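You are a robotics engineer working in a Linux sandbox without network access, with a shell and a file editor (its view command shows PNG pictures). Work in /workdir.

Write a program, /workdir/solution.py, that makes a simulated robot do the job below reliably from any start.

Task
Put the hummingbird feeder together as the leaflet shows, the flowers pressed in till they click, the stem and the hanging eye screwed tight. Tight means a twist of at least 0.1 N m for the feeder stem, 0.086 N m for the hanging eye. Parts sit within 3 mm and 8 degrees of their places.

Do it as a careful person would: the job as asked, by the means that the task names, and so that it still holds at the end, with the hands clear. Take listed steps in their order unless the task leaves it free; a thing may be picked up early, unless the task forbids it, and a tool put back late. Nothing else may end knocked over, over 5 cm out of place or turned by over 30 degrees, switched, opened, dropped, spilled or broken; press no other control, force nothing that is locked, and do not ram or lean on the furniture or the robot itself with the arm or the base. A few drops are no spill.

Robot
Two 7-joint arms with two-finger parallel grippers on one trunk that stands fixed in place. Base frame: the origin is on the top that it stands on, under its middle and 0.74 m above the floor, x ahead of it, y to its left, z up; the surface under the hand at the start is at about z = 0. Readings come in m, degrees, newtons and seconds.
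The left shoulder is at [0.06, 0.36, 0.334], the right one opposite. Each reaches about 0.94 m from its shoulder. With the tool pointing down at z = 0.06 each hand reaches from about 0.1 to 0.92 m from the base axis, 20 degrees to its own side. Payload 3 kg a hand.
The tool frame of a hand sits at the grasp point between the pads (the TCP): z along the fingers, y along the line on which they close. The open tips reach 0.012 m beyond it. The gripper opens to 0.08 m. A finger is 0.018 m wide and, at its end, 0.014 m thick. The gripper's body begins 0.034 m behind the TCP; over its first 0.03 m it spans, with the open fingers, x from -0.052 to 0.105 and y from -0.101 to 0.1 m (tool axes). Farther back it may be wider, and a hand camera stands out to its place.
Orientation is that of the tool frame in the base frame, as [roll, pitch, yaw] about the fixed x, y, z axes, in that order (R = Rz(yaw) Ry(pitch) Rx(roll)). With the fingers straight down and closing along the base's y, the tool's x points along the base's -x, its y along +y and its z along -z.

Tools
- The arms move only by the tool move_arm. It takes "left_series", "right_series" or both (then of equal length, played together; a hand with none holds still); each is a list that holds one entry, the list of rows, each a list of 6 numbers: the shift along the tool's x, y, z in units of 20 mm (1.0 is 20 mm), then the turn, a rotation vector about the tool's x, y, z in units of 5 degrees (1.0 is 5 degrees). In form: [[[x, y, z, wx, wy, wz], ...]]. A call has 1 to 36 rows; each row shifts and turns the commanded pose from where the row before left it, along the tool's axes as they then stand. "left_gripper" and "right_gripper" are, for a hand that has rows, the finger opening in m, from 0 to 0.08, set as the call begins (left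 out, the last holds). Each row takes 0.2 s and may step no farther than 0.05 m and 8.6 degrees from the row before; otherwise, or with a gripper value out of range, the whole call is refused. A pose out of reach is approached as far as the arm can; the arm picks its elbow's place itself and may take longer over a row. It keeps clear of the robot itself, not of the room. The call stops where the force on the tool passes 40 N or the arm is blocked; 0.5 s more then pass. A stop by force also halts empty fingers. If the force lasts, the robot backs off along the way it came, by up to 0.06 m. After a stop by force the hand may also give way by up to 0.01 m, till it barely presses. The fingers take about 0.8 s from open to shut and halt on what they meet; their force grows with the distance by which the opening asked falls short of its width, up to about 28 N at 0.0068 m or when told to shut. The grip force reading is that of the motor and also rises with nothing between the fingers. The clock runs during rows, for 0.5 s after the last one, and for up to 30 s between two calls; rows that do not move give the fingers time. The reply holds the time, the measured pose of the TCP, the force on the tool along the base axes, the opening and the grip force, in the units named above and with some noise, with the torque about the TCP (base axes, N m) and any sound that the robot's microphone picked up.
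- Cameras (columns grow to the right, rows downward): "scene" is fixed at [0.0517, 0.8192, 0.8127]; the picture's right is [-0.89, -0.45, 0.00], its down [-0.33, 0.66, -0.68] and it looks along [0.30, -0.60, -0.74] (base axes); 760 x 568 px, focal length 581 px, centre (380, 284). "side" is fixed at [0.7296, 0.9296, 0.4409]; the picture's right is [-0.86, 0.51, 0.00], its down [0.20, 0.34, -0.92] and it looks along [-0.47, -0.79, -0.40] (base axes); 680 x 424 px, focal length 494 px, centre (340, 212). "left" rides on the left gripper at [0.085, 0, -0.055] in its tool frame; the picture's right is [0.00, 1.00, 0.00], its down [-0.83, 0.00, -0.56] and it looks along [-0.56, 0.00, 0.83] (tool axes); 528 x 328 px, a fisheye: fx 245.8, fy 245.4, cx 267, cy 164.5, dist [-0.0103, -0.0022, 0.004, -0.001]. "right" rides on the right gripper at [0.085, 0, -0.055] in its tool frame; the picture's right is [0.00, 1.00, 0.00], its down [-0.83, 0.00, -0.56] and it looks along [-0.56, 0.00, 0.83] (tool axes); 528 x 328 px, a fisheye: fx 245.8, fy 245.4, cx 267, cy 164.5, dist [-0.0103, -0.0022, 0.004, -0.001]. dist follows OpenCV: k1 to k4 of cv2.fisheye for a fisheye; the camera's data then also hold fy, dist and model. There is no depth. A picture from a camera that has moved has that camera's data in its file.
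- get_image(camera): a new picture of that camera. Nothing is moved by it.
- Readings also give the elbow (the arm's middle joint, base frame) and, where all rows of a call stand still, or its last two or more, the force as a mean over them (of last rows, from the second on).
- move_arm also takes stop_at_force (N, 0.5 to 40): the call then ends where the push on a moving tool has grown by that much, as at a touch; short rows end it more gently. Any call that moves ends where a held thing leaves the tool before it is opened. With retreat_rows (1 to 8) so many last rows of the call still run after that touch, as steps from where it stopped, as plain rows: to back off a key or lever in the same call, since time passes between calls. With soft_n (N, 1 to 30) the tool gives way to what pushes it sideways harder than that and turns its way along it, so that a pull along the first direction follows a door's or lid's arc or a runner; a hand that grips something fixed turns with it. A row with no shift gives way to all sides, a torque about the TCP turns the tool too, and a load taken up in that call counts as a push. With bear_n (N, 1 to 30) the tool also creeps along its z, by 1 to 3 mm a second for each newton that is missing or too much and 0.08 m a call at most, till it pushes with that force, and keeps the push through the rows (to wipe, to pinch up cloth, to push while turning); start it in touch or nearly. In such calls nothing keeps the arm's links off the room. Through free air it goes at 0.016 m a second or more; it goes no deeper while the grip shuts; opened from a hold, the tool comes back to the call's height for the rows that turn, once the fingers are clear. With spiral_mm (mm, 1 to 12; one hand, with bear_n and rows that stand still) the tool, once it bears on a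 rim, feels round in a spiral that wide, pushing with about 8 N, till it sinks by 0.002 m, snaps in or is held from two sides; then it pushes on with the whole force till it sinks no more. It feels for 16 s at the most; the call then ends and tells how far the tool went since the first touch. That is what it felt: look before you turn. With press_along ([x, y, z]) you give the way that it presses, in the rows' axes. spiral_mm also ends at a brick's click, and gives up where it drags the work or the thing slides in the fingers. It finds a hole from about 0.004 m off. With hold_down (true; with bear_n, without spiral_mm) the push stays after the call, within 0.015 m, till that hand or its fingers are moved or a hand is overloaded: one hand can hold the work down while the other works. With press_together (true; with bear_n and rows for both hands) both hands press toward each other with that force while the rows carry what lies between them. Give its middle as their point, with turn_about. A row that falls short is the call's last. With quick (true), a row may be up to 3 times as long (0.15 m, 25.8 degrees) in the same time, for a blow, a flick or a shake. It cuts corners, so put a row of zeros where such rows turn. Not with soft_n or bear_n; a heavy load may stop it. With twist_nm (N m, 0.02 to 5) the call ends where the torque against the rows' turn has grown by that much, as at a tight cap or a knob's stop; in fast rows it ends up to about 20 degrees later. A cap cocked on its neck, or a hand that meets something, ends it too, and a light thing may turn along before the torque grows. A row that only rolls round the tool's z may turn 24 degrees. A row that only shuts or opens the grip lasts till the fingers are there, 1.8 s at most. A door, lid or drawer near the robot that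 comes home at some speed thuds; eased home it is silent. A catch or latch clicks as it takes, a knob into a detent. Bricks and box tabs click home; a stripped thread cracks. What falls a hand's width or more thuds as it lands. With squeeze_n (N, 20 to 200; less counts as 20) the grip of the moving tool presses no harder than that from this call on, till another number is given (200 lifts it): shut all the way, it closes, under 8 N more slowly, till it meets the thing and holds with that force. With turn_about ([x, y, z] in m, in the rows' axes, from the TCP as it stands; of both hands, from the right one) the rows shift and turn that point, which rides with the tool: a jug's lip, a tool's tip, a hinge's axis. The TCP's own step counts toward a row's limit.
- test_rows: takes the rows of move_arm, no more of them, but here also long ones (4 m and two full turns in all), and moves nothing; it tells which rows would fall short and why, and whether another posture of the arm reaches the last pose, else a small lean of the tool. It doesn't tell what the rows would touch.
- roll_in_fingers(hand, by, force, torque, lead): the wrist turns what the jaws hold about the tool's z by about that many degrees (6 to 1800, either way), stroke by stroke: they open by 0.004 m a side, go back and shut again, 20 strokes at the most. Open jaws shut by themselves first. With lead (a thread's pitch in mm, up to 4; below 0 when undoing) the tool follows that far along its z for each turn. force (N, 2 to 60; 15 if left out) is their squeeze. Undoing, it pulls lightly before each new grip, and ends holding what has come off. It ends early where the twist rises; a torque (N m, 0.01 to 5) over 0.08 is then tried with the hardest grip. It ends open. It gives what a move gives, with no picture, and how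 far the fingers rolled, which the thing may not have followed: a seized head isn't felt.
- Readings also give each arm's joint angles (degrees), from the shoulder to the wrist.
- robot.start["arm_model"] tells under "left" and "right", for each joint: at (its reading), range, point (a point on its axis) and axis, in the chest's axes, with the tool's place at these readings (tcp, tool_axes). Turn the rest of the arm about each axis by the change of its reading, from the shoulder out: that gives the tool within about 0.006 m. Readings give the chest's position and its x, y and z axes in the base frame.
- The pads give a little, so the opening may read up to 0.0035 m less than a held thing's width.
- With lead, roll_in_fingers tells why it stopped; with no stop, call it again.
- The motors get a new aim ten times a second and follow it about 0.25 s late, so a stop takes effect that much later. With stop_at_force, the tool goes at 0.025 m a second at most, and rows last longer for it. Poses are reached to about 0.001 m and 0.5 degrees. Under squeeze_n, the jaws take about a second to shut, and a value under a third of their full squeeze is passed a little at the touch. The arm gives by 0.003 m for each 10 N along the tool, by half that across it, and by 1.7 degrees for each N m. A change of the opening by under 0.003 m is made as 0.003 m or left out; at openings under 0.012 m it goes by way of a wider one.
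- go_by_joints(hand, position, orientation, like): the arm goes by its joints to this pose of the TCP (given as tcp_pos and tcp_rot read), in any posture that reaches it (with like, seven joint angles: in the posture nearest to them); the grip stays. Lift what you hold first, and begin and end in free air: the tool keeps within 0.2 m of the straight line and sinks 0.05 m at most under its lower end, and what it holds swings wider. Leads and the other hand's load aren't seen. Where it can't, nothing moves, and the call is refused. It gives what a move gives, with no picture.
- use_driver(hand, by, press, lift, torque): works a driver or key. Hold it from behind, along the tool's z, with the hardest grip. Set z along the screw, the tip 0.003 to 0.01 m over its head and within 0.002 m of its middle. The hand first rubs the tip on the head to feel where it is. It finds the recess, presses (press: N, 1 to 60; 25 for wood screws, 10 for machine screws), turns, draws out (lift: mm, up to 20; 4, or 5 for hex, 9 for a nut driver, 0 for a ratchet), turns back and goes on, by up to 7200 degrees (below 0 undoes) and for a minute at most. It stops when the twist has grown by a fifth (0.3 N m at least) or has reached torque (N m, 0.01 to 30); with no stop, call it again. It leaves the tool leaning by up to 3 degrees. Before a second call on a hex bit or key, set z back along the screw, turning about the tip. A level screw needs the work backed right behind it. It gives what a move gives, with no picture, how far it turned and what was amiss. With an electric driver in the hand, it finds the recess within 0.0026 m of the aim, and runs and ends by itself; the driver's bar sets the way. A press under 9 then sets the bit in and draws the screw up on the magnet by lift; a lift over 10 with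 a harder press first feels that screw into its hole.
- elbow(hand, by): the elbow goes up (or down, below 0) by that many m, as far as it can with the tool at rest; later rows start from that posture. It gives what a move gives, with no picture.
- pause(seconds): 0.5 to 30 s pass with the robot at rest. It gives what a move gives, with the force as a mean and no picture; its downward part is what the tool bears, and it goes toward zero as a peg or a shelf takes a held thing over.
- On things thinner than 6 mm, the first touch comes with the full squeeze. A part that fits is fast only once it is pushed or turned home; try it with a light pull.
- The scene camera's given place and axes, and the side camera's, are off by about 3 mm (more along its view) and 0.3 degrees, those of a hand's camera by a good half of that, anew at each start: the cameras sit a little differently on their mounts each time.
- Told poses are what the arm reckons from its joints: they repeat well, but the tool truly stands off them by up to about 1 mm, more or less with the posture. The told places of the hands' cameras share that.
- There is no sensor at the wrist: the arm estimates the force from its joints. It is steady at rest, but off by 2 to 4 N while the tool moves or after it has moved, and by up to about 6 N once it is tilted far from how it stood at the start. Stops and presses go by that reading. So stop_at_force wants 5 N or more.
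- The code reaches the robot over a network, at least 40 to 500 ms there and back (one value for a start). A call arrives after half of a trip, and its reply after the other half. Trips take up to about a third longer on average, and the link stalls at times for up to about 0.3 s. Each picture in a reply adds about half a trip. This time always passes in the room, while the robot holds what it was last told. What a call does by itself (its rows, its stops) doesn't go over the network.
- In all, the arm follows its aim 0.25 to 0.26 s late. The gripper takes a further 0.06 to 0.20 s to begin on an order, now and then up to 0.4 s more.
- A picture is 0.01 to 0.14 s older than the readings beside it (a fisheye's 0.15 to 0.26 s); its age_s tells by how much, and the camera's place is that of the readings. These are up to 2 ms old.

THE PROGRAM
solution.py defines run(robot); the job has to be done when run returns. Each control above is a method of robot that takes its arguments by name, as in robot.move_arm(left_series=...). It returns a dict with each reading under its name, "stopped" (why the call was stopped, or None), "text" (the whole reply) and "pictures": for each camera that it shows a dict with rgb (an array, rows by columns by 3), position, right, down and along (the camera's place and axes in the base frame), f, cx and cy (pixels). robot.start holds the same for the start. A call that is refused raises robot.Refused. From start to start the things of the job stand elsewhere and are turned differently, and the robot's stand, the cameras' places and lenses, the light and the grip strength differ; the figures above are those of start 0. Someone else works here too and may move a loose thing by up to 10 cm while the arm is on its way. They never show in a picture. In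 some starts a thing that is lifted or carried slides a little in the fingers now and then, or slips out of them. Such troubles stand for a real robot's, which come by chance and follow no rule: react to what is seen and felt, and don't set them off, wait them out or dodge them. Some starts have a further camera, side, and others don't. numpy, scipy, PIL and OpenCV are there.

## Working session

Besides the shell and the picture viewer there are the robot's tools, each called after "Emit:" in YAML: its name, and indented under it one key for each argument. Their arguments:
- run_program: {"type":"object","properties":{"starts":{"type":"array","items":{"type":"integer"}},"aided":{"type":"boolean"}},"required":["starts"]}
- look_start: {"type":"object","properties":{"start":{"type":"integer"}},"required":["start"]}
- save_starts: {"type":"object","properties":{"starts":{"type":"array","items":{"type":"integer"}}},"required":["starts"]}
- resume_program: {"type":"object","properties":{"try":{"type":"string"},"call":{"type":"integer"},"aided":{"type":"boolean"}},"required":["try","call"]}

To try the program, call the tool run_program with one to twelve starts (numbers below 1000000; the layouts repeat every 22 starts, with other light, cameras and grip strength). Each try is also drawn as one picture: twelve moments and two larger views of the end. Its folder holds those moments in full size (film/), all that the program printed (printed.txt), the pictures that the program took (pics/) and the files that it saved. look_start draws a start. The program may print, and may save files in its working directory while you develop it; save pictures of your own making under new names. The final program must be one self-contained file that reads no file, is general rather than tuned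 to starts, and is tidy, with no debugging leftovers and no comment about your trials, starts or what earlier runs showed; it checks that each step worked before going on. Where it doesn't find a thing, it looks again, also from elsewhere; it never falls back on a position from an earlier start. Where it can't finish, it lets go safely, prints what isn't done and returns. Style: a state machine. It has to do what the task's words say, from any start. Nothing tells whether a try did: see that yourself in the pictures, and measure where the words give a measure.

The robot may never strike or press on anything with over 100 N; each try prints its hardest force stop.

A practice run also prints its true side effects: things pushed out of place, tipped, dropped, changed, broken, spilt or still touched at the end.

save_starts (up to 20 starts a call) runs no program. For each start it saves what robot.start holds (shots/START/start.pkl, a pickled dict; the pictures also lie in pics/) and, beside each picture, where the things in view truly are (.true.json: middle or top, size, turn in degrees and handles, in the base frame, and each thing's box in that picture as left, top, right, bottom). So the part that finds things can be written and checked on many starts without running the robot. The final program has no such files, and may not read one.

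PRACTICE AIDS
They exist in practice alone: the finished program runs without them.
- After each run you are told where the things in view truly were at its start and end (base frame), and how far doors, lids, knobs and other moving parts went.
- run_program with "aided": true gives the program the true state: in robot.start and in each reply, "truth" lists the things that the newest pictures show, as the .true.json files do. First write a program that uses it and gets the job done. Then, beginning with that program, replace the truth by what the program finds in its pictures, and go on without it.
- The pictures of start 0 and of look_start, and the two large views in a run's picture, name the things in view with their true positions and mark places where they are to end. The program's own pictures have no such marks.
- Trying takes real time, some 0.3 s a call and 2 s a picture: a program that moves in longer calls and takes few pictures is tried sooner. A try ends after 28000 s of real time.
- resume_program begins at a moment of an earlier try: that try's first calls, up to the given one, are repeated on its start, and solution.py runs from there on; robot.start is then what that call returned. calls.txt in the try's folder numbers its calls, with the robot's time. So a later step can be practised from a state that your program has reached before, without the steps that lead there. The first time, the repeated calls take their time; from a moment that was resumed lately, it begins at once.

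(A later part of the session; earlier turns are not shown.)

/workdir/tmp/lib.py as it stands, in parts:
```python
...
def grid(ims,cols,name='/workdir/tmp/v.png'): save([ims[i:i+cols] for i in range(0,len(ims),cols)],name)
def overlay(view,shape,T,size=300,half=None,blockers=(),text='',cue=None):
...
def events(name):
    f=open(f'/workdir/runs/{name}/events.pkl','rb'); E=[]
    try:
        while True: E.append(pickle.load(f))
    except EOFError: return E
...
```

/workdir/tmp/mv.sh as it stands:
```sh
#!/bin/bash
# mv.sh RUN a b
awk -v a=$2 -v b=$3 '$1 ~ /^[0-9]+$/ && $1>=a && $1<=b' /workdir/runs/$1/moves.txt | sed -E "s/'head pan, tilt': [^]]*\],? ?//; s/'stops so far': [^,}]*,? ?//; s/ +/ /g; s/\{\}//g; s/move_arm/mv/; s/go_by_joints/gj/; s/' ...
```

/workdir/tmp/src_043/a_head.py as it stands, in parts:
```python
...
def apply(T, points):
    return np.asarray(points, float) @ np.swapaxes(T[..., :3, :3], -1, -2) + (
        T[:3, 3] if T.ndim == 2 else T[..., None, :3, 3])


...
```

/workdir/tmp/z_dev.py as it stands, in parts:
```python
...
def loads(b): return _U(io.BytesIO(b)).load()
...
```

```bash
cd /workdir && awk -F'[][ ]' '$2>=880 && $2<=1330' runs/044_start396/log.txt | cut -c1-230 | head -120
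```

```text
[885 1227s]   fit | BEAD d[-0.8   0.59  0.51] r[ 0.25 -0.47  0.67] sup[0.49 0.61] n[39 38]
[885 1227s]   fit | BEAD d[-0.63  0.97  1.58] r[-0.75 -0.86 -0.32] sup[0.57 0.72] n[45 44]
[885 1227s]   fit | BEAD d[ 2.25 -2.66  4.6 ] r[-7.36 -4.99 -1.27] sup[0.49 0.89] n[37 55]
[885 1227s]   fit | BEAD d[-1.68  2.19 -1.73] r[-0.92 -0.96 -0.31] sup[0.59 0.74] n[47 45]
[885 1227s]   fit | BEAD d[-2.12  3.14 -0.13] r[-2.81 -1.2  -1.72] sup[0.52 0.8 ] n[38 49]
[885 1227s]   fit | BEAD d[-2.19  2.91  2.04] r[-0.55 -0.82 -0.14] sup[0.54 0.59] n[43 36]
[885 1227s]   fit | BEAD d[-1.41  1.91  1.83] r[-9.47 -8.03 -0.08] sup[0.56 0.59] n[44 36]
[885 1227s]   fit | BEAD d[-1.26  2.13  1.59] r[ 0.48  1.22 -1.31] sup[0.43 0.83] n[32 50]
[885 1227s]   fit | BEAD d[-1.43  1.98  4.48] r[-0.56 -0.76 -0.26] sup[0.53 0.66] n[42 40]
[885 1227s]   fit | BEAD d[-0.58  1.04  4.24] r[-9.18 -8.07  0.32] sup[0.54 0.66] n[43 40]
[885 1227s]   fit | BEAD d[-0.92  1.5  -0.04] r[-0.78 -0.24 -0.71] sup[0.51 0.89] n[38 54]
[885 1227s]   fit | BEAD d[-0.63  0.97  1.58] r[-0.75 -0.86 -0.32] sup[0.57 0.72] n[45 44]
[885 1227s]   fit | BEAD d[ 0.18 -0.    1.35] r[-9.62 -8.24  0.03] sup[0.58 0.75] n[46 46]
[885 1227s]   fit | BEAD d[0.08 0.49 2.14] r[-3.11 -1.39 -1.9 ] sup[0.51 0.77] n[37 47]
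[885 1227s]   fit | BEAD d[0.21 0.   3.92] r[-0.48 -0.78 -0.1 ] sup[0.54 0.59] n[43 36]
[885 1227s]   fit | BEAD d[ 0.97 -0.94  3.79] r[-9.49 -8.03 -0.1 ] sup[0.57 0.59] n[45 36]
[885 1227s]   fit | BEAD d[ 0.22 -0.05  0.71] r[ 8.16  6.44 -0.22] sup[0.59 0.74] n[42 45]
[885 1227s]   fit | BEAD d[ 0.99 -1.03  0.97] r[-0.81 -0.9  -0.3 ] sup[0.59 0.74] n[47 45]
[885 1227s]   fit | BEAD d[ 1.85 -2.08  0.61] r[-9.67 -8.17 -0.08] sup[0.61 0.62] n[48 37]
[885 1227s]   fit | BEAD d[ 1.54 -1.45  1.68] r[ 0.83  1.35 -1.19] sup[0.47 0.83] n[34 49]
[885 1227s]   fit | BEAD d[ 1.78 -1.95  3.44] r[-0.69 -0.82 -0.31] sup[0.57 0.74] n[45 45]
[885 1227s]   fit | BEAD d[ 2.63 -2.98  3.11] r[-9.47 -8.11  0.03] sup[0.59 0.64] n[47 39]
[885 1227s]   fit | BEAD d[ 0.13  0.01 -0.17] r[-0.19  0.24 -0.74] sup[0.51 0.75] n[37 45] | STEM d[-0.68  0.35  0.52] r[-0.07  0.08 -0.  ] sup[0.86 0.82] n[82 88]
[889 1230s]   fit | BEAD d[-0.05 -0.08  0.25] r[-0.37  0.25 -0.63] sup[0.67 0.89] n[49 24]
[889 1230s]   fit | BEAD d[-0.24  0.02  0.98] r[-5.9  -4.2  -0.71] sup[0.81 0.89] n[66 24]
[889 1230s]   fit | BEAD d[-0.03  0.02  0.09] r[-0.2   0.15 -0.34] sup[0.81 0.89] n[66 24] | STEM d[ 0.94  0.19 -0.06] r[ 0.   -0.   -0.02] sup[0.   0.79] n[ 0 86]
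[890 1232s] ALIGN -> INSERT  cpu 2
[905 1248s]   fit | BEAD d[-0.46  0.5   0.48] r[-0.22 -0.19  0.06] sup[0.77 0.  ] n[60  0]
[905 1248s]   fit | BEAD d[-0.57  0.67  1.25] r[-0.94 -0.73 -0.04] sup[0.76 0.  ] n[61  0]
[905 1248s]   fit | BEAD d[ 2.72 -3.65  6.15] r[-2.62 -2.89  0.52] sup[0.78 0.  ] n[61  0]
[905 1248s]   fit | BEAD d[-2.23  2.82 -1.16] r[-0.98 -1.1   0.34] sup[0.76 0.  ] n[61  0]
[905 1248s]   fit | BEAD d[-2.58  3.06  2.49] r[0.95 0.33 0.44] sup[0.75 0.  ] n[54  0]
[905 1248s]   fit | BEAD d[-1.96  2.31  2.59] r[-0.77 -0.7   0.05] sup[0.78 0.  ] n[62  0]
[905 1248s]   fit | BEAD d[-1.34  1.55  1.96] r[5.45 3.65 0.56] sup[0.78 0.  ] n[52  0]
[905 1248s]   fit | BEAD d[-1.32  1.44  4.29] r[0.89 0.43 0.3 ] sup[0.74 0.  ] n[53  0]
[905 1248s]   fit | BEAD d[-0.74  0.68  4.44] r[-2.12 -2.37  0.48] sup[0.77 0.  ] n[60  0]
[905 1248s]   fit | BEAD d[-0.09 -0.07  3.78] r[5.46 3.66 0.54] sup[0.75 0.  ] n[50  0]
[905 1248s]   fit | BEAD d[-1.2   1.42  1.18] r[1.06 0.32 0.52] sup[0.76 0.  ] n[55  0]
[905 1248s]   fit | BEAD d[-0.57  0.67  1.25] r[-0.94 -0.73 -0.04] sup[0.76 0.  ] n[61  0]
[905 1248s]   fit | BEAD d[ 0.03 -0.1   0.67] r[5.46 3.65 0.54] sup[0.78 0.  ] n[52  0]
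[905 1248s]   fit | BEAD d[ 0.05 -0.19  3.02] r[1.03 0.38 0.46] sup[0.76 0.  ] n[55  0]
[905 1248s]   fit | BEAD d[ 0.64 -0.94  3.28] r[-1.45 -1.63  0.42] sup[0.78 0.  ] n[61  0]
[905 1248s]   fit | BEAD d[ 1.28 -1.63  2.46] r[-9.79 -8.24  0.09] sup[0.76 0.  ] n[61  0]
[905 1248s]   fit | BEAD d[ 0.18 -0.22 -0.14] r[1.16 0.44 0.47] sup[0.76 0.  ] n[55  0]
[905 1248s]   fit | BEAD d[ 0.81 -0.97 -0.06] r[-1.18 -0.88 -0.03] sup[0.78 0.  ] n[62  0]
[905 1248s]   fit | BEAD d[ 1.4  -1.74 -0.56] r[5.45 3.63 0.55] sup[0.79 0.  ] n[53  0]
[905 1248s]   fit | BEAD d[ 1.43 -1.83  1.71] r[1.12 0.39 0.5 ] sup[0.76 0.  ] n[55  0]
[905 1248s]   fit | BEAD d[ 2.06 -2.56  1.8 ] r[-1.08 -0.85  0.05] sup[0.78 0.  ] n[62  0]
[905 1248s]   fit | BEAD d[ 2.66 -3.29  1.09] r[-9.92 -8.27  0.03] sup[0.75 0.  ] n[59  0]
[905 1248s]   fit | BEAD d[-0.46  0.5   0.49] r[-0.21 -0.21  0.08] sup[0.77 0.  ] n[60  0] | STEM d[1.25 0.76 0.  ] r[ 0.   -0.01  0.02] sup[0.   0.57] n[ 0 48]
[921 1266s]   fit | BEAD d[-0.45  0.48  0.46] r[-0.31 -0.15 -0.05] sup[0.76 0.  ] n[59  0]
[921 1266s]   fit | BEAD d[-0.15  0.19  0.95] r[-1.22 -0.63 -0.3 ] sup[0.74 0.  ] n[59  0]
[921 1266s]   fit | BEAD d[ 3.15 -4.12  5.85] r[-3.15 -2.87  0.14] sup[0.77 0.  ] n[60  0]
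[921 1266s]   fit | BEAD d[-1.81  2.32 -1.57] r[-1.34 -0.67 -0.4 ] sup[0.73 0.  ] n[59  0]
[921 1266s]   fit | BEAD d[-2.12  2.51  2.35] r[1.12 0.53 0.38] sup[0.75 0.  ] n[54  0]
[921 1266s]   fit | BEAD d[-1.54  1.8   2.25] r[-1.04 -0.52 -0.31] sup[0.75 0.  ] n[61  0]
[921 1266s]   fit | BEAD d[-1.    1.15  1.7 ] r[5.79 3.92 0.59] sup[0.75 0.  ] n[50  0]
[921 1266s]   fit | BEAD d[-0.87  0.9   4.19] r[1.12 0.57 0.33] sup[0.74 0.  ] n[53  0]
[921 1266s]   fit | BEAD d[-0.32  0.2   4.19] r[-2.25 -2.42  0.37] sup[0.77 0.  ] n[60  0]
[921 1266s]   fit | BEAD d[ 0.23 -0.48  3.53] r[5.79 3.94 0.55] sup[0.76 0.  ] n[51  0]
[921 1266s]   fit | BEAD d[-0.74  0.88  1.04] r[1.27 0.51 0.49] sup[0.76 0.  ] n[55  0]
[921 1266s]   fit | BEAD d[-0.15  0.19  0.95] r[-1.22 -0.63 -0.3 ] sup[0.74 0.  ] n[59  0]
[921 1266s]   fit | BEAD d[ 0.37 -0.5   0.41] r[5.74 3.97 0.5 ] sup[0.76 0.  ] n[51  0]
[921 1266s]   fit | BEAD d[ 0.51 -0.74  2.87] r[1.21 0.55 0.43] sup[0.75 0.  ] n[54  0]
[921 1266s]   fit | BEAD d[ 1.09 -1.43  2.94] r[-1.2  -0.64 -0.26] sup[0.74 0.  ] n[61  0]
[921 1266s]   fit | BEAD d[ 1.63 -2.05  2.04] r[-10.07  -8.06  -0.37] sup[0.75 0.  ] n[60  0]
[921 1266s]   fit | BEAD d[ 0.64 -0.76 -0.28] r[1.44 0.54 0.56] sup[0.75 0.  ] n[54  0]
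[921 1266s]   fit | BEAD d[ 1.23 -1.47 -0.41] r[-1.34 -0.69 -0.36] sup[0.75 0.  ] n[61  0]
[921 1266s]   fit | BEAD d[ 1.77 -2.08 -1.18] r[-10.3   -8.21  -0.42] sup[0.75 0.  ] n[59  0]
[921 1266s]   fit | BEAD d[ 1.89 -2.38  1.56] r[1.35 0.56 0.51] sup[0.76 0.  ] n[55  0]
[921 1266s]   fit | BEAD d[ 2.48 -3.07  1.57] r[-1.26 -0.69 -0.26] sup[0.76 0.  ] n[62  0]
[921 1266s]   fit | BEAD d[ 3.02 -3.69  0.69] r[-10.19  -8.14  -0.39] sup[0.75 0.  ] n[59  0]
[921 1266s]   fit | BEAD d[-0.45  0.48  0.46] r[-0.3  -0.16 -0.04] sup[0.76 0.  ] n[59  0] | STEM d[ 1.11  0.67 -0.  ] r[-0.    0.    0.02] sup[0.   0.16] n[ 0 13]
[921 1266s]   fit | COVER_AND_PERCHES d[-2.03  3.62 -0.08] r[ 0.03 -0.15 -0.49] sup[0.82 0.83] n[283 489]
[921 1266s]   fit | COVER_AND_PERCHES d[-2.03  3.62 -0.08] r[ 0.03 -0.15  5.5 ] sup[0.82 0.83] n[283 489]
[921 1266s]   fit | COVER_AND_PERCHES d[-2.04  3.61 -0.08] r[ 0.03 -0.15 11.5 ] sup[0.82 0.84] n[283 490]
[937 1283s]   fit | BEAD d[-0.46  0.49  0.53] r[-0.28 -0.13 -0.06] sup[0.76 0.  ] n[59  0]
[937 1283s]   fit | BEAD d[-0.17  0.24  1.17] r[-0.9  -0.71 -0.04] sup[0.77 0.  ] n[62  0]
[937 1283s]   fit | BEAD d[ 3.18 -4.07  6.06] r[-0.77 -0.51 -0.1 ] sup[0.75 0.  ] n[60  0]
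[937 1283s]   fit | BEAD d[-1.86  2.37 -1.33] r[-1.28 -0.58 -0.5 ] sup[0.74 0.  ] n[60  0]
[937 1283s]   fit | BEAD d[-2.11  2.57  2.47] r[1.07 0.39 0.41] sup[0.75 0.  ] n[54  0]
[937 1283s]   fit | BEAD d[-1.56  1.86  2.47] r[-0.67 -0.62  0.01] sup[0.77 0.  ] n[62  0]
[937 1283s]   fit | BEAD d[-1.    1.18  1.79] r[5.65 3.83 0.48] sup[0.76 0.  ] n[51  0]
[937 1283s]   fit | BEAD d[-0.84  0.95  4.3 ] r[1.04 0.49 0.3 ] sup[0.75 0.  ] n[54  0]
[937 1283s]   fit | BEAD d[-0.29  0.26  4.32] r[-0.77 -0.51 -0.1 ] sup[0.75 0.  ] n[60  0]
[937 1283s]   fit | BEAD d[ 0.26 -0.44  3.56] r[5.67 3.79 0.51] sup[0.75 0.  ] n[50  0]
[937 1283s]   fit | BEAD d[-0.74  0.93  1.16] r[1.17 0.38 0.49] sup[0.76 0.  ] n[55  0]
[937 1283s]   fit | BEAD d[-0.17  0.24  1.17] r[-0.9  -0.71 -0.04] sup[0.77 0.  ] n[62  0]
[937 1283s]   fit | BEAD d[ 0.38 -0.46  0.41] r[5.64 3.83 0.5 ] sup[0.76 0.  ] n[51  0]
[937 1283s]   fit | BEAD d[ 0.51 -0.68  3.  ] r[1.14 0.43 0.43] sup[0.76 0.  ] n[55  0]
[937 1283s]   fit | BEAD d[ 1.08 -1.38  3.02] r[-0.79 -0.62 -0.04] sup[0.75 0.  ] n[61  0]
[937 1283s]   fit | BEAD d[ 1.63 -1.99  2.23] r[-9.93 -7.94 -0.23] sup[0.78 0.  ] n[62  0]
[937 1283s]   fit | BEAD d[ 0.63 -0.71 -0.19] r[1.32 0.66 0.36] sup[0.76 0.  ] n[54  0]
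[937 1283s]   fit | BEAD d[ 1.2  -1.41 -0.2 ] r[-1.19 -0.75 -0.21] sup[0.74 0.  ] n[60  0]
[937 1283s]   fit | BEAD d[ 1.74 -2.03 -0.98] r[-10.15  -8.18  -0.23] sup[0.73 0.  ] n[58  0]
[937 1283s]   fit | BEAD d[ 1.89 -2.32  1.67] r[1.22 0.49 0.45] sup[0.76 0.  ] n[55  0]
[937 1283s]   fit | BEAD d[ 2.45 -3.01  1.69] r[-0.91 -0.72 -0.05] sup[0.78 0.  ] n[63  0]
[937 1283s]   fit | BEAD d[ 3.   -3.64  0.87] r[-10.06  -8.    -0.28] sup[0.76 0.  ] n[61  0]
[937 1283s]   fit | BEAD d[-0.46  0.49  0.53] r[-0.28 -0.13 -0.06] sup[0.76 0.  ] n[59  0] | STEM d[ 1.16  0.67 -0.  ] r[-0.01  0.02  0.01] sup[0.   0.58] n[ 0 52]
[953 1300s]   fit | BEAD d[-0.46  0.47  0.55] r[-0.37 -0.06 -0.12] sup[0.71 0.17] n[56  1]
[953 1300s]   fit | BEAD d[-0.14  0.14  0.82] r[-1.11 -0.74 -0.1 ] sup[0.78 0.57] n[62  4]
[953 1300s]   fit | BEAD d[ 3.16 -4.11  6.13] r[-1.17 -0.59 -0.34] sup[0.73 0.29] n[59  2]
[953 1300s]   fit | BEAD d[-1.81  2.26 -1.73] r[-1.57 -0.69 -0.53] sup[0.78 0.57] n[63  4]
[953 1300s]   fit | BEAD d[-2.16  2.52  2.57] r[1.08 0.09 0.71] sup[0.75 0.57] n[54  4]
[953 1300s]   fit | BEAD d[-1.55  1.79  2.29] r[-1.02 -0.64 -0.12] sup[0.76 0.29] n[61  2]
[953 1300s]   fit | BEAD d[-1.01  1.12  1.58] r[5.41 3.71 0.44] sup[0.72 0.33] n[49  2]
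[953 1300s]   fit | BEAD d[-0.92  0.93  4.56] r[1.06 0.14 0.66] sup[0.75 0.43] n[54  3]
[953 1300s]   fit | BEAD d[-0.32  0.19  4.25] r[-0.96 -0.59 -0.15] sup[0.75 0.29] n[60  2]
[953 1300s]   fit | BEAD d[ 0.24 -0.49  3.41] r[5.42 3.69 0.49] sup[0.7  0.33] n[47  2]
[953 1300s]   fit | BEAD d[-0.76  0.84  1.04] r[1.18 0.08 0.79] sup[0.75 0.57] n[54  4]
[953 1300s]   fit | BEAD d[-0.14  0.14  0.82] r[-1.11 -0.74 -0.1 ] sup[0.78 0.57] n[62  4]
[953 1300s]   fit | BEAD d[ 0.38 -0.53  0.17] r[5.39 3.75 0.41] sup[0.76 0.33] n[51  2]
[953 1300s]   fit | BEAD d[ 0.48 -0.74  3.03] r[1.18 0.12 0.76] sup[0.75 0.57] n[54  4]
[953 1300s]   fit | BEAD d[ 1.09 -1.46  2.77] r[-1.04 -0.65 -0.12] sup[0.78 0.43] n[62  3]
[953 1300s]   fit | BEAD d[ 1.64 -2.06  1.98] r[-10.17  -7.94  -0.4 ] sup[0.76 0.57] n[60  4]
[953 1300s]   fit | BEAD d[ 0.63 -0.85 -0.48] r[1.34 0.06 0.85] sup[0.73 0.43] n[53  3]
[953 1300s]   fit | BEAD d[ 1.23 -1.49 -0.46] r[-1.32 -0.85 -0.16] sup[0.72 0.17] n[58  1]
[953 1300s]   fit | BEAD d[ 1.76 -2.14 -1.43] r[-10.19  -8.12  -0.37] sup[0.74 0.43] n[60  3]
[953 1300s]   fit | BEAD d[ 1.88 -2.42  1.5 ] r[1.25 0.11 0.81] sup[0.75 0.43] n[54  3]
[953 1300s]   fit | BEAD d[ 2.49 -3.13  1.28] r[-1.12 -0.77 -0.08] sup[0.76 0.57] n[61  4]
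```

```bash
cd /workdir && grep -v "  fit" runs/044_start396/log.txt | awk -F'[][ ]' '$2>=840 && $2<=1400' | cut -c1-200 | head -60; tmp/mv.sh 044_start396 872 912 170; cat tmp/t64.py
```

```text
[842 1164s] RELEASE -> CHECK  cpu 0
[845 1165s] CHECK -> CHOOSE  cpu 0
[845 1165s] CHOOSE -> REVIEW  cpu 0
[856 1180s] REVIEW -> CHOOSE  cpu 0
[856 1180s] CHOOSE -> INSPECT  cpu 0
[862 1191s] INSPECT -> CHOOSE ('ant moat', array([0.29, 0.54, 0.01]), 'tilt 0') cpu 2
[862 1191s] CHOOSE -> INSPECT  cpu 0
[868 1202s] INSPECT -> FETCH ('bead', array([0.46, 0.54, 0.01]), 'tilt 0') cpu 2
[879 1217s] FETCH -> ALIGN left cpu 3
[890 1232s] ALIGN -> INSERT  cpu 2
[973 1324s] INSERT SETBACK the bead does not go into its place 
[978 1329s] RECOVER -> CHOOSE  cpu 0
[978 1329s] CHOOSE -> ALIGN  cpu 0
[990 1344s] ALIGN -> INSERT  cpu 2
[1073 1433s] INSERT SETBACK the bead does not go into its place 
[1078 1439s] RECOVER -> SURVEY  cpu 0
[1088 1453s] SURVEY -> CHOOSE  cpu 1
[1088 1453s] CHOOSE -> ALIGN  cpu 0
[1102 1475s] ALIGN -> INSERT  cpu 2
[1185 1563s] INSERT SETBACK the bead does not go into its place 
[1190 1568s] RECOVER -> CHOOSE  cpu 0
[1190 1568s] CHOOSE -> PUT_DOWN  cpu 0
[1199 1584s] PUT_DOWN -> INSPECT  cpu 0
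[1205 1591s] INSPECT -> FETCH ('bead', array([0.44, 0.14, 0.01]), 'tilt 0') cpu 1
[1219 1614s] FETCH -> ALIGN right cpu 4
[1230 1627s] ALIGN -> INSERT  cpu 1
[1231 1631s] INSERT -> RELEASE  cpu 0
[1234 1634s] RELEASE -> CHECK  cpu 0
[1237 1635s] CHECK -> CHOOSE  cpu 0
[1237 1635s] CHOOSE -> REVIEW  cpu 0
[1250 1657s] REVIEW -> CHOOSE  cpu 1
[1250 1657s] CHOOSE -> INSPECT  cpu 0
[1257 1669s] INSPECT -> FETCH ('ant moat', array([0.29, 0.54, 0.01]), 'tilt 0') cpu 2
[1268 1682s] FETCH -> ALIGN left cpu 2
[1280 1696s] ALIGN -> INSERT  cpu 1
[1281 1699s] INSERT -> RELEASE  cpu 0
[1284 1702s] RELEASE -> CHECK  cpu 0
[1287 1703s] CHECK -> CHOOSE  cpu 0
[1287 1703s] CHOOSE -> REVIEW  cpu 0
[1297 1719s] REVIEW -> CHOOSE  cpu 0
[1297 1719s] CHOOSE -> INSPECT  cpu 0
[1304 1728s] INSPECT -> FETCH ('hanging eye', array([0.56, 0.46, 0.01]), 'tilt 91') cpu 1
[1315 1743s] FETCH -> HAND_OVER left cpu 1
[1333 1765s] HAND_OVER -> ALIGN  cpu 3
[1336 1771s] TEST right hand would fall short: row 6, 7, 8, 9, 10 (row 6: the arm would meet the other arm; short by 0.0 m and 10.0 degrees; another posture of the arm reaches the last pose)
[1347 1783s] ALIGN -> INSERT  cpu 3
[1348 1785s] INSERT -> START_THREAD  cpu 0
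[1357 1793s] START_THREAD -> RELEASE  cpu 0
[1360 1797s] RELEASE -> SCREW  cpu 0
[1370 1814s] TEST right hand would fall short: row 2, 3, 4, 5, 6, 7 (row 2: the arm would meet the other arm; short by 0.0 m and 16.0 degrees; another posture of the arm reaches the last pose)
[1377 1820s] TEST right hand would fall short: row 9, 10, 11, 12, 13 (row 9: the arm would meet the other arm; short by 0.0 m and 11.0 degrees; another posture of the arm reaches the last pose)
[1381 1825s] TEST right hand would fall short: row 7, 8, 9, 10, 11 (row 7: the arm would meet the other arm; short by 0.0 m and 17.0 degrees; another posture of the arm reaches the last pose)
[1388 1831s] TEST right hand would fall short: row 9, 10, 11, 12, 13 (row 9: the arm would meet the other arm; short by 0.0 m and 12.0 degrees; another posture of the arm reaches the last pose)
[1392 1836s] TEST right hand would fall short: row 7, 8, 9, 10, 11 (row 7: the arm would meet the other arm; short by 0.0 m and 18.0 degrees; another posture of the arm reaches the last pose)
[1399 1842s] TEST right hand would fall short: row 9, 10, 11, 12, 13 (row 9: the arm would meet the other arm; short by 0.0 m and 12.0 degrees; another posture of the arm reaches the last pose)
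872 mv left {left_gripper: 0.0408} [472.8 549.6 45.3] F [-0.3 -1.3 -1.1] M [ 0.03 0.09 -0.09] gap 40.9 0.0 
873 mv left {stop_at_force: 10} [465.9 543.3 16.6] F [0.6 0.1 0.1] M [-0.09 0.16 -0.14] gap 40.9 0.1 
874 mv left {squeeze_n: 20, left_gripper: 0.0} [465.3 543. 16.9] F [0.6 0. 0.3] M [-0.12 0.23 -0.09] gap 23.4 16.4 
875 mv left  [465. 543. 25.3] F [ 0.5 -1.1 -2. ] M [ 0.04 0.22 -0.13] gap 23.4 16.9 
876 mv left {squeeze_n: 200, left_gripper: 0.0} [465.1 543. 25.2] F [ 0.4 -1.1 -2.2] M [ 0.02 0.22 -0.14] gap 23.1 42.2 
877 mv left  [465.2 542.9 87. ] F [-0.7 -0.3 -2.9] M [-0.17 0.14 -0.02] gap 23.1 41.9 
878 pause {seconds: 0.5} 
880 gj left  [214.1 120.1 261.4] F [-1.7 1.1 0.2] M [-0.21 -0.12 -0.26] gap 23.1 41.8 
881 gj right  [334.1 -89.8 304.1] F [ 0.5 -1.2 1.5] M [0.15 0.16 0.1 ] gap 79.4 0.0 
882 mv left  [214.1 120. 261.2] F [-1.7 1.2 0. ] M [-0.21 -0.13 -0.28] gap 23.1 42.2 
883 pause {seconds: 0.5} 
886 mv left  [215.1 118.9 229.5] F [-4.4 -0.2 0.9] M [-0.17 -0.33 -0.34] gap 23.1 42.2 
887 pause {seconds: 0.5} 
890 mv left  [216.6 118.3 223.8] F [-3.3 1.5 0.2] M [-0.26 -0.14 -0.21] gap 23.1 41.9 
891 mv left {stop_at_force: 10} [217. 118.2 223. ] F [-3.7 2. -0.3] M [-0.37 -0.16 -0.23] gap 22.7 41.5 stopped in row 2 (left hand): the force on the tool changed by as 
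892 mv left  [215.3 118.9 226.2] F [-3.2 1.5 0.3] M [-0.31 -0.22 -0.49] gap 22.7 41.6 
893 mv left {stop_at_force: 10} [215.4 118.5 223. ] F [-3.7 2.3 0.6] M [-0.35 -0.15 -0.25] gap 22.7 40.4 stopped in row 3 (left hand): the force on the tool changed by as
894 mv left  [216.6 117.6 226. ] F [-3.8 2.5 -0.8] M [-0.26 -0.21 -0.25] gap 22.4 40.6 
895 mv left {stop_at_force: 10} [216.7 117. 213. ] F [-3.6 2.9 1.5] M [-0.33 -0.2 -0.1 ] gap 22.4 40.2 stopped in row 6 (left hand): the force on the tool changed by as m
896 mv left  [214.6 117.7 226.1] F [-3.4 2.9 -0.7] M [-0.28 -0.17 -0.32] gap 22.4 40.4 
897 mv left {stop_at_force: 10} [215.1 118.1 212.7] F [-3.5 1.7 2.3] M [-0.31 -0.32 -0.21] gap 22.4 40.4 stopped in row 6 (left hand): the force on the tool changed by as
898 mv left  [216.2 119.1 225.9] F [-3.9 1.7 0.4] M [-0.33 -0.24 -0.28] gap 22.4 40.2 
899 mv left {stop_at_force: 10} [215.7 118.4 213. ] F [-4. 1.7 2.4] M [-0.28 -0.17 -0.27] gap 22.4 40.0 stopped in row 6 (left hand): the force on the tool changed by as 
900 mv left  [216.6 118. 225.8] F [-3.6 1.4 0.8] M [-0.28 -0.09 -0.3 ] gap 22.4 40.4 
901 mv left {stop_at_force: 10} [217. 116.9 217.8] F [-3.7 1.4 2.1] M [-0.14 -0.3 -0.2 ] gap 22.4 40.7 stopped in row 5 (left hand): the force on the tool changed by as m
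902 mv left  [217. 118.4 226.3] F [-4. 1. -0.2] M [-0.2 -0.26 -0.3 ] gap 22.4 40.5 
903 pause {seconds: 0.5} 
906 mv left  [218.6 118.6 226.1] F [-4.9 1.5 0.7] M [-0.23 -0.36 -0.32] gap 22.4 39.8 
907 mv left {stop_at_force: 10} [218.5 117.7 218.7] F [-5.2 1.1 2.9] M [-0.33 -0.27 -0.21] gap 22.4 40.3 stopped in row 4 (left hand): the force on the tool changed by as
908 mv left  [216.2 121.1 225.6] F [-3.9 0.6 0.8] M [-0.22 -0.22 -0.4 ] gap 22.4 40.3 
909 mv left {stop_at_force: 10} [216.2 121.1 222.9] F [-3.8 1.6 2. ] M [-0.29 -0.26 -0.31] gap 22.4 40.8 stopped in row 3 (left hand): the force on the tool changed by as
910 mv left  [219.5 116.5 225.7] F [-4.3 3.9 0.7] M [-0.44 -0.29 -0.15] gap 22.4 39.9 
911 mv left {stop_at_force: 10} [219.5 116.4 219.3] F [-4. 2. 2.7] M [-0.39 -0.44 -0.37] gap 22.4 40.1 stopped in row 4 (left hand): the force on the tool changed by as m
912 mv left  [215.6 118.6 225.8] F [-3.6 1.1 0.7] M [-0.19 -0.12 -0.17] gap 22.4 39.9 
exec(open('tmp/lib.py').read())
ims=[]
for a in sys.argv[1:]:
    name,n=a.split(':'); n=int(n)
    fits,views,bl=loads([b for k,t,b in events(name) if t=='fit' and k==n][-1])
    f=fits[-1]
    for v in views[:2]:
        half=1.15*min(f.shape.radius,0.11)*246/np.linalg.norm(v.eye-apply(f.T,f.shape.middle))
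        ims.append(overlay(v,f.shape,f.T,380,half,blockers=list(bl)+[(o.shape,o.T) for o in fits if o is not f],text=a))
grid(ims,4)
```

```bash
cd /workdir && export OMP_NUM_THREADS=1 OPENBLAS_NUM_THREADS=1; cat > tmp/t70.py <<'E'
exec(open('tmp/lib.py').read())
ims=[]
for a in sys.argv[1:]:
    name,n=a.split(':'); n=int(n)
    got=[loads(b) for k,t,b in events(name) if t=='fit' and k==n]
    fits,views,bl=[g for g in got if len(g[0])==2][-1]
    f=fits[0]
    for v in views[:2]:
        half=0.04*246/np.linalg.norm(v.eye-apply(f.T,f.shape.middle))
        ims.append(overlay(v,f.shape,f.T,380,half,blockers=list(bl)+[(o.shape,o.T) for o in fits if o is not f],text=a))
grid(ims,4)
E
python tmp/t70.py 044_start396:885 044_start396:889 044_start396:905 044_start396:989; grep -n "BEAD" src/g_parts.py src/c_shapes.py; grep -n "def round_grips" -A25 src/g_parts.py; sed -n 1,75p src/g_parts.py
```

```text
src/g_parts.py:91:BEADS = Part("bead", BEAD, 0, [
src/g_parts.py:92:    *(grip for at in (np.eye(4), shift(z=BEAD_TOP) @ FLIP) for grip in grips(
src/g_parts.py:94:    *grips(shift(z=BEAD_TOP / 2), 24.8, COARSE_ROUND, (-90, -60, 60, 90), 0.3),
src/g_parts.py:95:    *grips(shift(z=BEAD_TOP / 2) @ turn(0, 90), 18, (0,), COARSE_ROUND, 0.3)],
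src/g_parts.py:140:BEAD_SEAT = GUARD_SEAT + GUARD_TOP
src/g_parts.py:141:MOAT_SEAT = BEAD_SEAT + BEAD_TOP
src/g_parts.py:152:    Step(BEADS, STEM, [shift(z=BEAD_SEAT)], ANY_SPIN, STEM_TOP - BEAD_SEAT, 48),
src/c_shapes.py:169:BEAD_TOP = 18.0
src/c_shapes.py:170:BEAD = Shape("green", [lathe([(8.4, 0), (11.3, 3.5), (12.4, 7), (12.4, 11), (11.3, 14.5),
src/c_shapes.py:171:                              (8.4, BEAD_TOP)])],
src/c_shapes.py:172:             [loop_edges(circle(4.6, BEAD_TOP, 20)), loop_edges(circle(4.6, 0, 20)[::-1], -UP)])


# --------------------------------------------------------------------------------------------
# The parts of the kit and the ways to hold them
# --------------------------------------------------------------------------------------------

class Grip:
    """The tool's pose in the frame of the part, the width between the pads, and a rating. With a
    fitting grip the part can be seated; it still holds if the tool stays back by spare."""

    def __init__(self, T, width, cost, fitting, spare):
        self.T, self.width, self.cost, self.fitting, self.spare = T, width, cost, fitting, spare

    def backed(self, by):
        return Grip(self.T @ shift(z=-by), self.width, self.cost + 80 * by, self.fitting, 0.0)


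def grips(at, width, spins, leans, cost=0.0, fitting=False, back=None, spare=4, skew=np.eye(4)):
    """Grips that come down the z axis of the frame at (mm) and close along its y, spun about
    that z and leaning about that y. With back, the finger tips stay that far above its origin."""
    found = []
    for spin, lean in product(spins, leans):
        T = turn(1, lean) @ DOWN @ shift(z=-3 * MM * abs(np.sin(np.radians(lean))))
        if back is not None:
            T[2, 3] = (back + max(-12 * T[2, 2], -4) + 9 * abs(T[2, 0])) * MM
        T = pose(at[:3, 3] * MM, at[:3, :3]) @ turn(2, spin) @ T @ skew
        found.append(Grip(T, width * MM, cost + 0.25 * (min(abs(lean), 60) / 45) ** 2, fitting,
                          spare * MM))
    return found


def orientations(period, step, most_tilt):
    """Turns that cover all the ways in which a part with this symmetry about z can lie."""
    count = int(41253 / step ** 2)
    tilts = np.degrees(np.arccos(np.linspace(1, -1, count)))
    leanings = (turn(2, np.arange(count) * 137.508) @ turn(1, tilts)
                @ turn(2, np.arange(count) * -137.508))[tilts <= most_tilt]
    rolls = turn(2, np.arange(0, max(period, 1), step))
    return (leanings[:, None] @ rolls).reshape(-1, 4, 4)


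class Part:
    """A kind of part. Its outline is the same after a turn of period degrees about its z (0: any
    turn); twists are the turns that only its holes tell apart."""

    def __init__(self, name, shape, period, holds, step=15, most_tilt=180, twists=(), slide=0.0):
        self.name, self.shape, self.period, self.grips = name, shape, period, holds
        self.turns = orientations(period, step, most_tilt)[:, :3, :3].astype(np.float32)
        self.twists = twists
        self.slide = slide * MM
        self.cell = max(np.linalg.norm(s.corners - shape.middle, axis=1).max()
                        for s in shape.solids) / 14
        self.dots = (thinned(np.concatenate([s.surface(self.cell) for s in shape.solids]),
                             0.8 * self.cell) - shape.middle).astype(np.float32)


ALL_ROUND, BOTH_WAYS, SIDES = range(0, 360, 15), (0, 180), (0, 90, 180, 270)
COARSE_ROUND = range(0, 360, 30)
FLIP = turn(0, 180)
BAR = shift(PERCH_BAR_X, 0, PERCH_BAR_Z)

BASINS = Part("feeder basin", BASIN, 90, grips(
    shift(z=BASIN_RIM), 16, SIDES, range(-30, 31, 15), back=4), 30, 0)

PERCHES = Part("perch", PERCH, 360, [
    *grips(shift(z=PERCH_PEG), 12.2, BOTH_WAYS, range(-48, 49, 8), 0, True, 1.5, 8),
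    *grips(shift(z=PERCH_PEG) @ FLIP, 8.3, SIDES, range(-90, 91, 15), 0.1, back=3.5),
    *grips(shift(z=26), 12.2, BOTH_WAYS, (-180, -150, -120, -90, -70, 70, 90, 120, 150), 0.4),
    *(grip for side in (-90, 90) for grip in grips(
        BAR @ turn(0, side), 5.8, range(0, 360, 45), range(-75, 76, 25), 0.3, back=6, spare=7)),
    *grips(BAR, 44, BOTH_WAYS, range(-180, 180, 20), 1.2, spare=9)])

FLOWERS = Part("feeding flower", FLOWER, 60, [
    *grips(shift(z=FLOWER_DISC), 13.4, ALL_ROUND, range(-50, 51, 10), fitting=True, back=0.8),
    *grips(shift(z=FLOWER_PEG) @ FLIP, 8, COARSE_ROUND, range(-90, 91, 15), 0.1, back=1),
```

View /workdir/tmp/v.png

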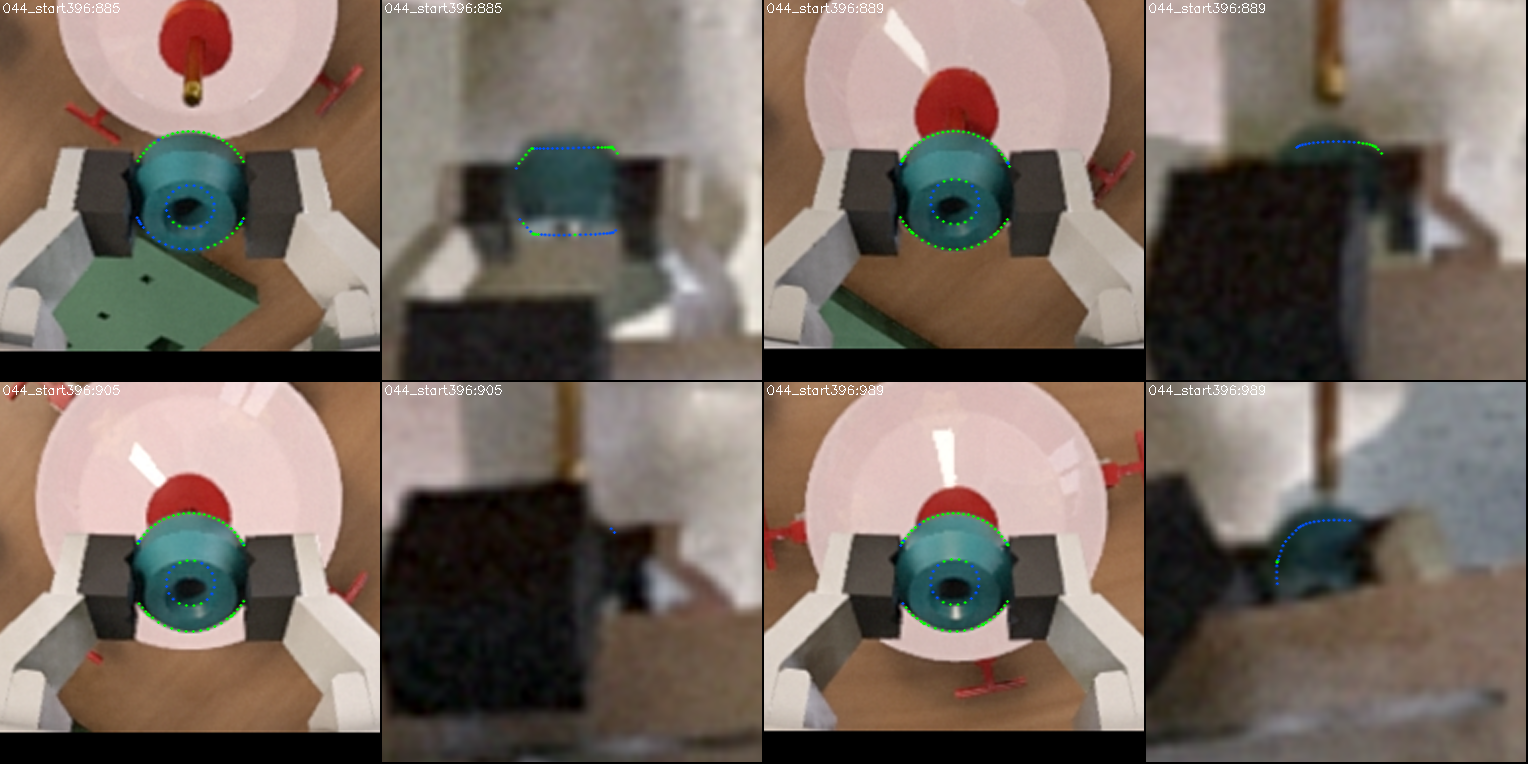

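```bash
cd /workdir && for s in 383 385; do n=$(grep -m1 "hardest at" runs/044_start$s/moves.txt | cut -d' ' -f1); echo == $s $n; tmp/mv.sh 044_start$s $((n-6)) $((n+6)) 210; grep -v "  fit" runs/044_start$s/log.txt | awk -F'[][ ]' -v n=$n '$2>=n-30 && $2<=n+40' | cut -c1-160; done; n=$(grep -m1 "2, the hardest at" runs/044_start383/moves.txt | cut -d' ' -f1); tmp/mv.sh 044_start383 $((n-4)) $((n+3)) 210
```

```text
== 383 451
445 mv left  [275.2 207.5 65.9] F [-0.9 -0.4 0.3] M [ 0. -0.03 -0.02] gap 13.2 16.2 
446 mv left  [277.1 205.4 72.2] F [-1.8 -1. 0. ] M [-0.08 -0.08 -0.1 ] gap 13.2 16.3 
447 mv left {stop_at_force: 10} [277.1 205. 65.7] F [ 0.1 -1. 0.9] M [-0.06 0.01 0.06] gap 13.2 16.8 stopped in row 4 (left hand): the force on the tool changed by as much {stopped in row 4 (left hand): "the fo
448 mv left  [278.5 205.1 65.5] F [-3.8 -0.5 15.9] M [-0.17 0.04 0.11] gap 13.2 16.4 
449 mv left  [278.4 205.3 65.5] F [-0.3 -0.4 2. ] M [-0.19 -0.03 0.1 ] gap 13.2 15.6 
450 mv left  [275.8 207.1 71.4] F [ 0. -0.6 0.2] M [-0.04 0.04 0. ] gap 13.2 15.9 
451 mv left {stop_at_force: 10} [276.1 206.7 65.5] F [-0.6 -1.2 2. ] M [ 0.1 -0.03 -0.05] gap 13.2 16.0 stopped in row 4 (left hand): the force on the tool passed its limit a {the hardest at 40 N, stopped in ro
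452 mv left  [276.4 206.6 65.4] F [-3.8 -0.6 16.2] M [ 0.09 0.05 -0.05] gap 13.2 16.4 {the hardest at 40 N}
453 mv left  [276.4 206.6 65.5] F [-0.3 -1. 0.5] M [ 0.1 -0.04 -0.05] gap 13.2 16.1 {the hardest at 40 N}
454 mv left  [276.3 208.3 71.4] F [-0.6 -2.6 0.5] M [ 0.27 -0.09 -0.12] gap 13.2 16.4 {the hardest at 40 N}
455 mv left {stop_at_force: 10} [276.5 207.8 65. ] F [-1.1 -1.8 0.8] M [ 0.09 -0.12 -0.04] gap 13.2 16.0 stopped in row 4 (left hand): the force on the tool changed by as much {the hardest at 40 N, stopped in r
456 mv left  [277.7 207.4 64.4] F [-2. -2.4 14.3] M [ 0.09 0. -0.07] gap 13.2 15.9 {the hardest at 40 N}
457 mv left  [278.1 207.2 64. ] F [-5.9 -2.9 35.6] M [ 0.07 0.19 -0.07] gap 13.2 16.3 {the hardest at 40 N}
[423 570s] FETCH -> ALIGN left cpu 1
[438 592s] ALIGN -> INSERT  cpu 3
[466 627s] INSERT -> RELEASE  cpu 0
[469 630s] RELEASE -> CHECK  cpu 0
[472 631s] CHECK -> CHOOSE  cpu 0
[472 631s] CHOOSE -> REVIEW  cpu 0
[488 653s] REVIEW -> CHOOSE  cpu 0
[488 653s] CHOOSE -> INSPECT  cpu 0
== 385 118
112 gj right  [ 358.2 -148.3 108.9] F [1.5 1. 0.5] M [-0.13 0.23 0.05] gap 80.0 0.1 
113 gj right  [ 503.5 -428.6 80.8] F [ 1.3 0.3 -0.2] M [-0.18 0.09 0.06] gap 80.0 0.1 
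114 pause {seconds: 0.5} 
116 mv right {right_gripper: 0.063} [ 488.2 -427.2 44.2] F [1.5 0.3 0.6] M [-0.06 -0.06 -0.02] gap 63.0 0.0 
117 mv right {stop_at_force: 10} [ 476.4 -427.1 16.1] F [ 1.2 -0.4 0.2] M [-0.2 0.01 0.04] gap 63.0 0.1 
118 mv right {squeeze_n: 20, right_gripper: 0.0} [ 477.9 -427. 19.4] F [ 3.1 -0.4 2.8] M [-0.12 0.05 -0.01] gap 10.2 0.1 stopped in row 1 (right hand): the force on the tool passed its limit {the hardest at 42 
119 mv right  [ 476.4 -426.2 23.6] F [1.3 0.3 0. ] M [-0.26 0.04 -0.05] gap 10.2 0.0 {the hardest at 42 N}
120 mv right {squeeze_n: 200, right_gripper: 0.0} [ 476.5 -426.2 23.6] F [ 0.8 0.4 -0.2] M [-0.23 0.05 -0.07] gap 0.0 31.3 {the hardest at 42 N}
121 mv right  [ 476.4 -426.3 85.4] F [ 1.3 -0.7 0. ] M [ 0.11 0.05 -0.08] gap 0.0 31.9 {the hardest at 42 N}
122 mv right  [ 476.7 -426.4 85.2] F [ 1.3 -0.6 0. ] M [ 0.08 0.06 -0.08] gap 0.0 31.2 {the hardest at 42 N}
123 mv right {right_gripper: 0.008} [ 476.6 -426.4 85.2] F [ 1.4 -0.7 0.1] M [ 0.09 0.06 -0.07] gap 8.0 0.0 {the hardest at 42 N}
124 mv right {stop_at_force: 15} [ 493.5 -425.5 126.4] F [1. 0.1 0.1] M [-0.14 0.16 -0.02] gap 8.0 0.1 {the hardest at 42 N}
[93 138s] ALIGN -> INSERT  cpu 1
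[94 140s] INSERT -> RELEASE  cpu 0
[97 143s] RELEASE -> CHECK  cpu 0
[100 144s] CHECK -> CHOOSE  cpu 0
[100 144s] CHOOSE -> INSPECT  cpu 0
[111 164s] INSPECT -> FETCH ('perch', array([ 0.48, -0.42,  0.01]), 'tilt 35') cpu 3
[121 182s] FETCH SETBACK the perch has left the fingers 
[125 188s] RECOVER -> SURVEY  cpu 0
[148 218s]   survey [(' cover', 182, 36), (' guard', 428, 70), ('r stem', 409, -471), ('perch', 561, -497), ('perch', 498, -421), ('perch', 240, -507), ('flower
[148 218s] SURVEY -> CHOOSE  cpu 6
[148 218s] CHOOSE -> INSPECT  cpu 0
[156 237s] INSPECT -> FETCH ('perch', array([ 0.24, -0.5 ,  0.03]), 'tilt 4') cpu 4
461 mv left  [277.2 208.1 58.4] F [-3.1 -0.7 19.2] M [ 0. -0.14 -0.07] gap 13.0 23.9 {the hardest at 40 N}
462 mv left  [276.9 208. 59. ] F [-0.1 -2.2 2.4] M [ 0.07 0.02 -0.06] gap 13.0 24.2 {the hardest at 40 N}
463 mv left {left_gripper: 0.0172} [277. 208. 59.1] F [-0.1 -2.5 0.9] M [ 0.11 0.07 -0.07] gap 17.0 0.1 {the hardest at 40 N}
464 mv left {squeeze_n: 200, left_gripper: 0.0} [277. 208. 59.2] F [-0.1 -2.5 0.4] M [ 0.11 0.08 -0.07] gap 13.0 24.0 {the hardest at 40 N}
465 mv left  [277.1 207.8 57.8] F [ 0.7 -2.7 0.5] M [ 0.18 0.03 -0.15] gap 13.0 24.1 stopped in row 9 (left hand): the force on the tool passed its limit a {heard: snap, the hardest at 49 N, stopped in row 9 (l
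466 mv left  [277.1 207.8 57.7] F [ 1.1 -3.1 0.9] M [ 0.17 0.04 -0.11] gap 13.0 24.2 {the hardest at 49 N}
467 mv left {left_gripper: 0.0222} [277.1 207.9 57.8] F [ 0.9 -2.5 1.4] M [ 0.17 0.12 -0.08] gap 22.1 0.1 {the hardest at 49 N}
468 mv left  [283.9 203.5 102.6] F [-1.9 -1.3 -0.1] M [ 0. -0.1 0.01] gap 22.1 0.1 {the hardest at 49 N}
```

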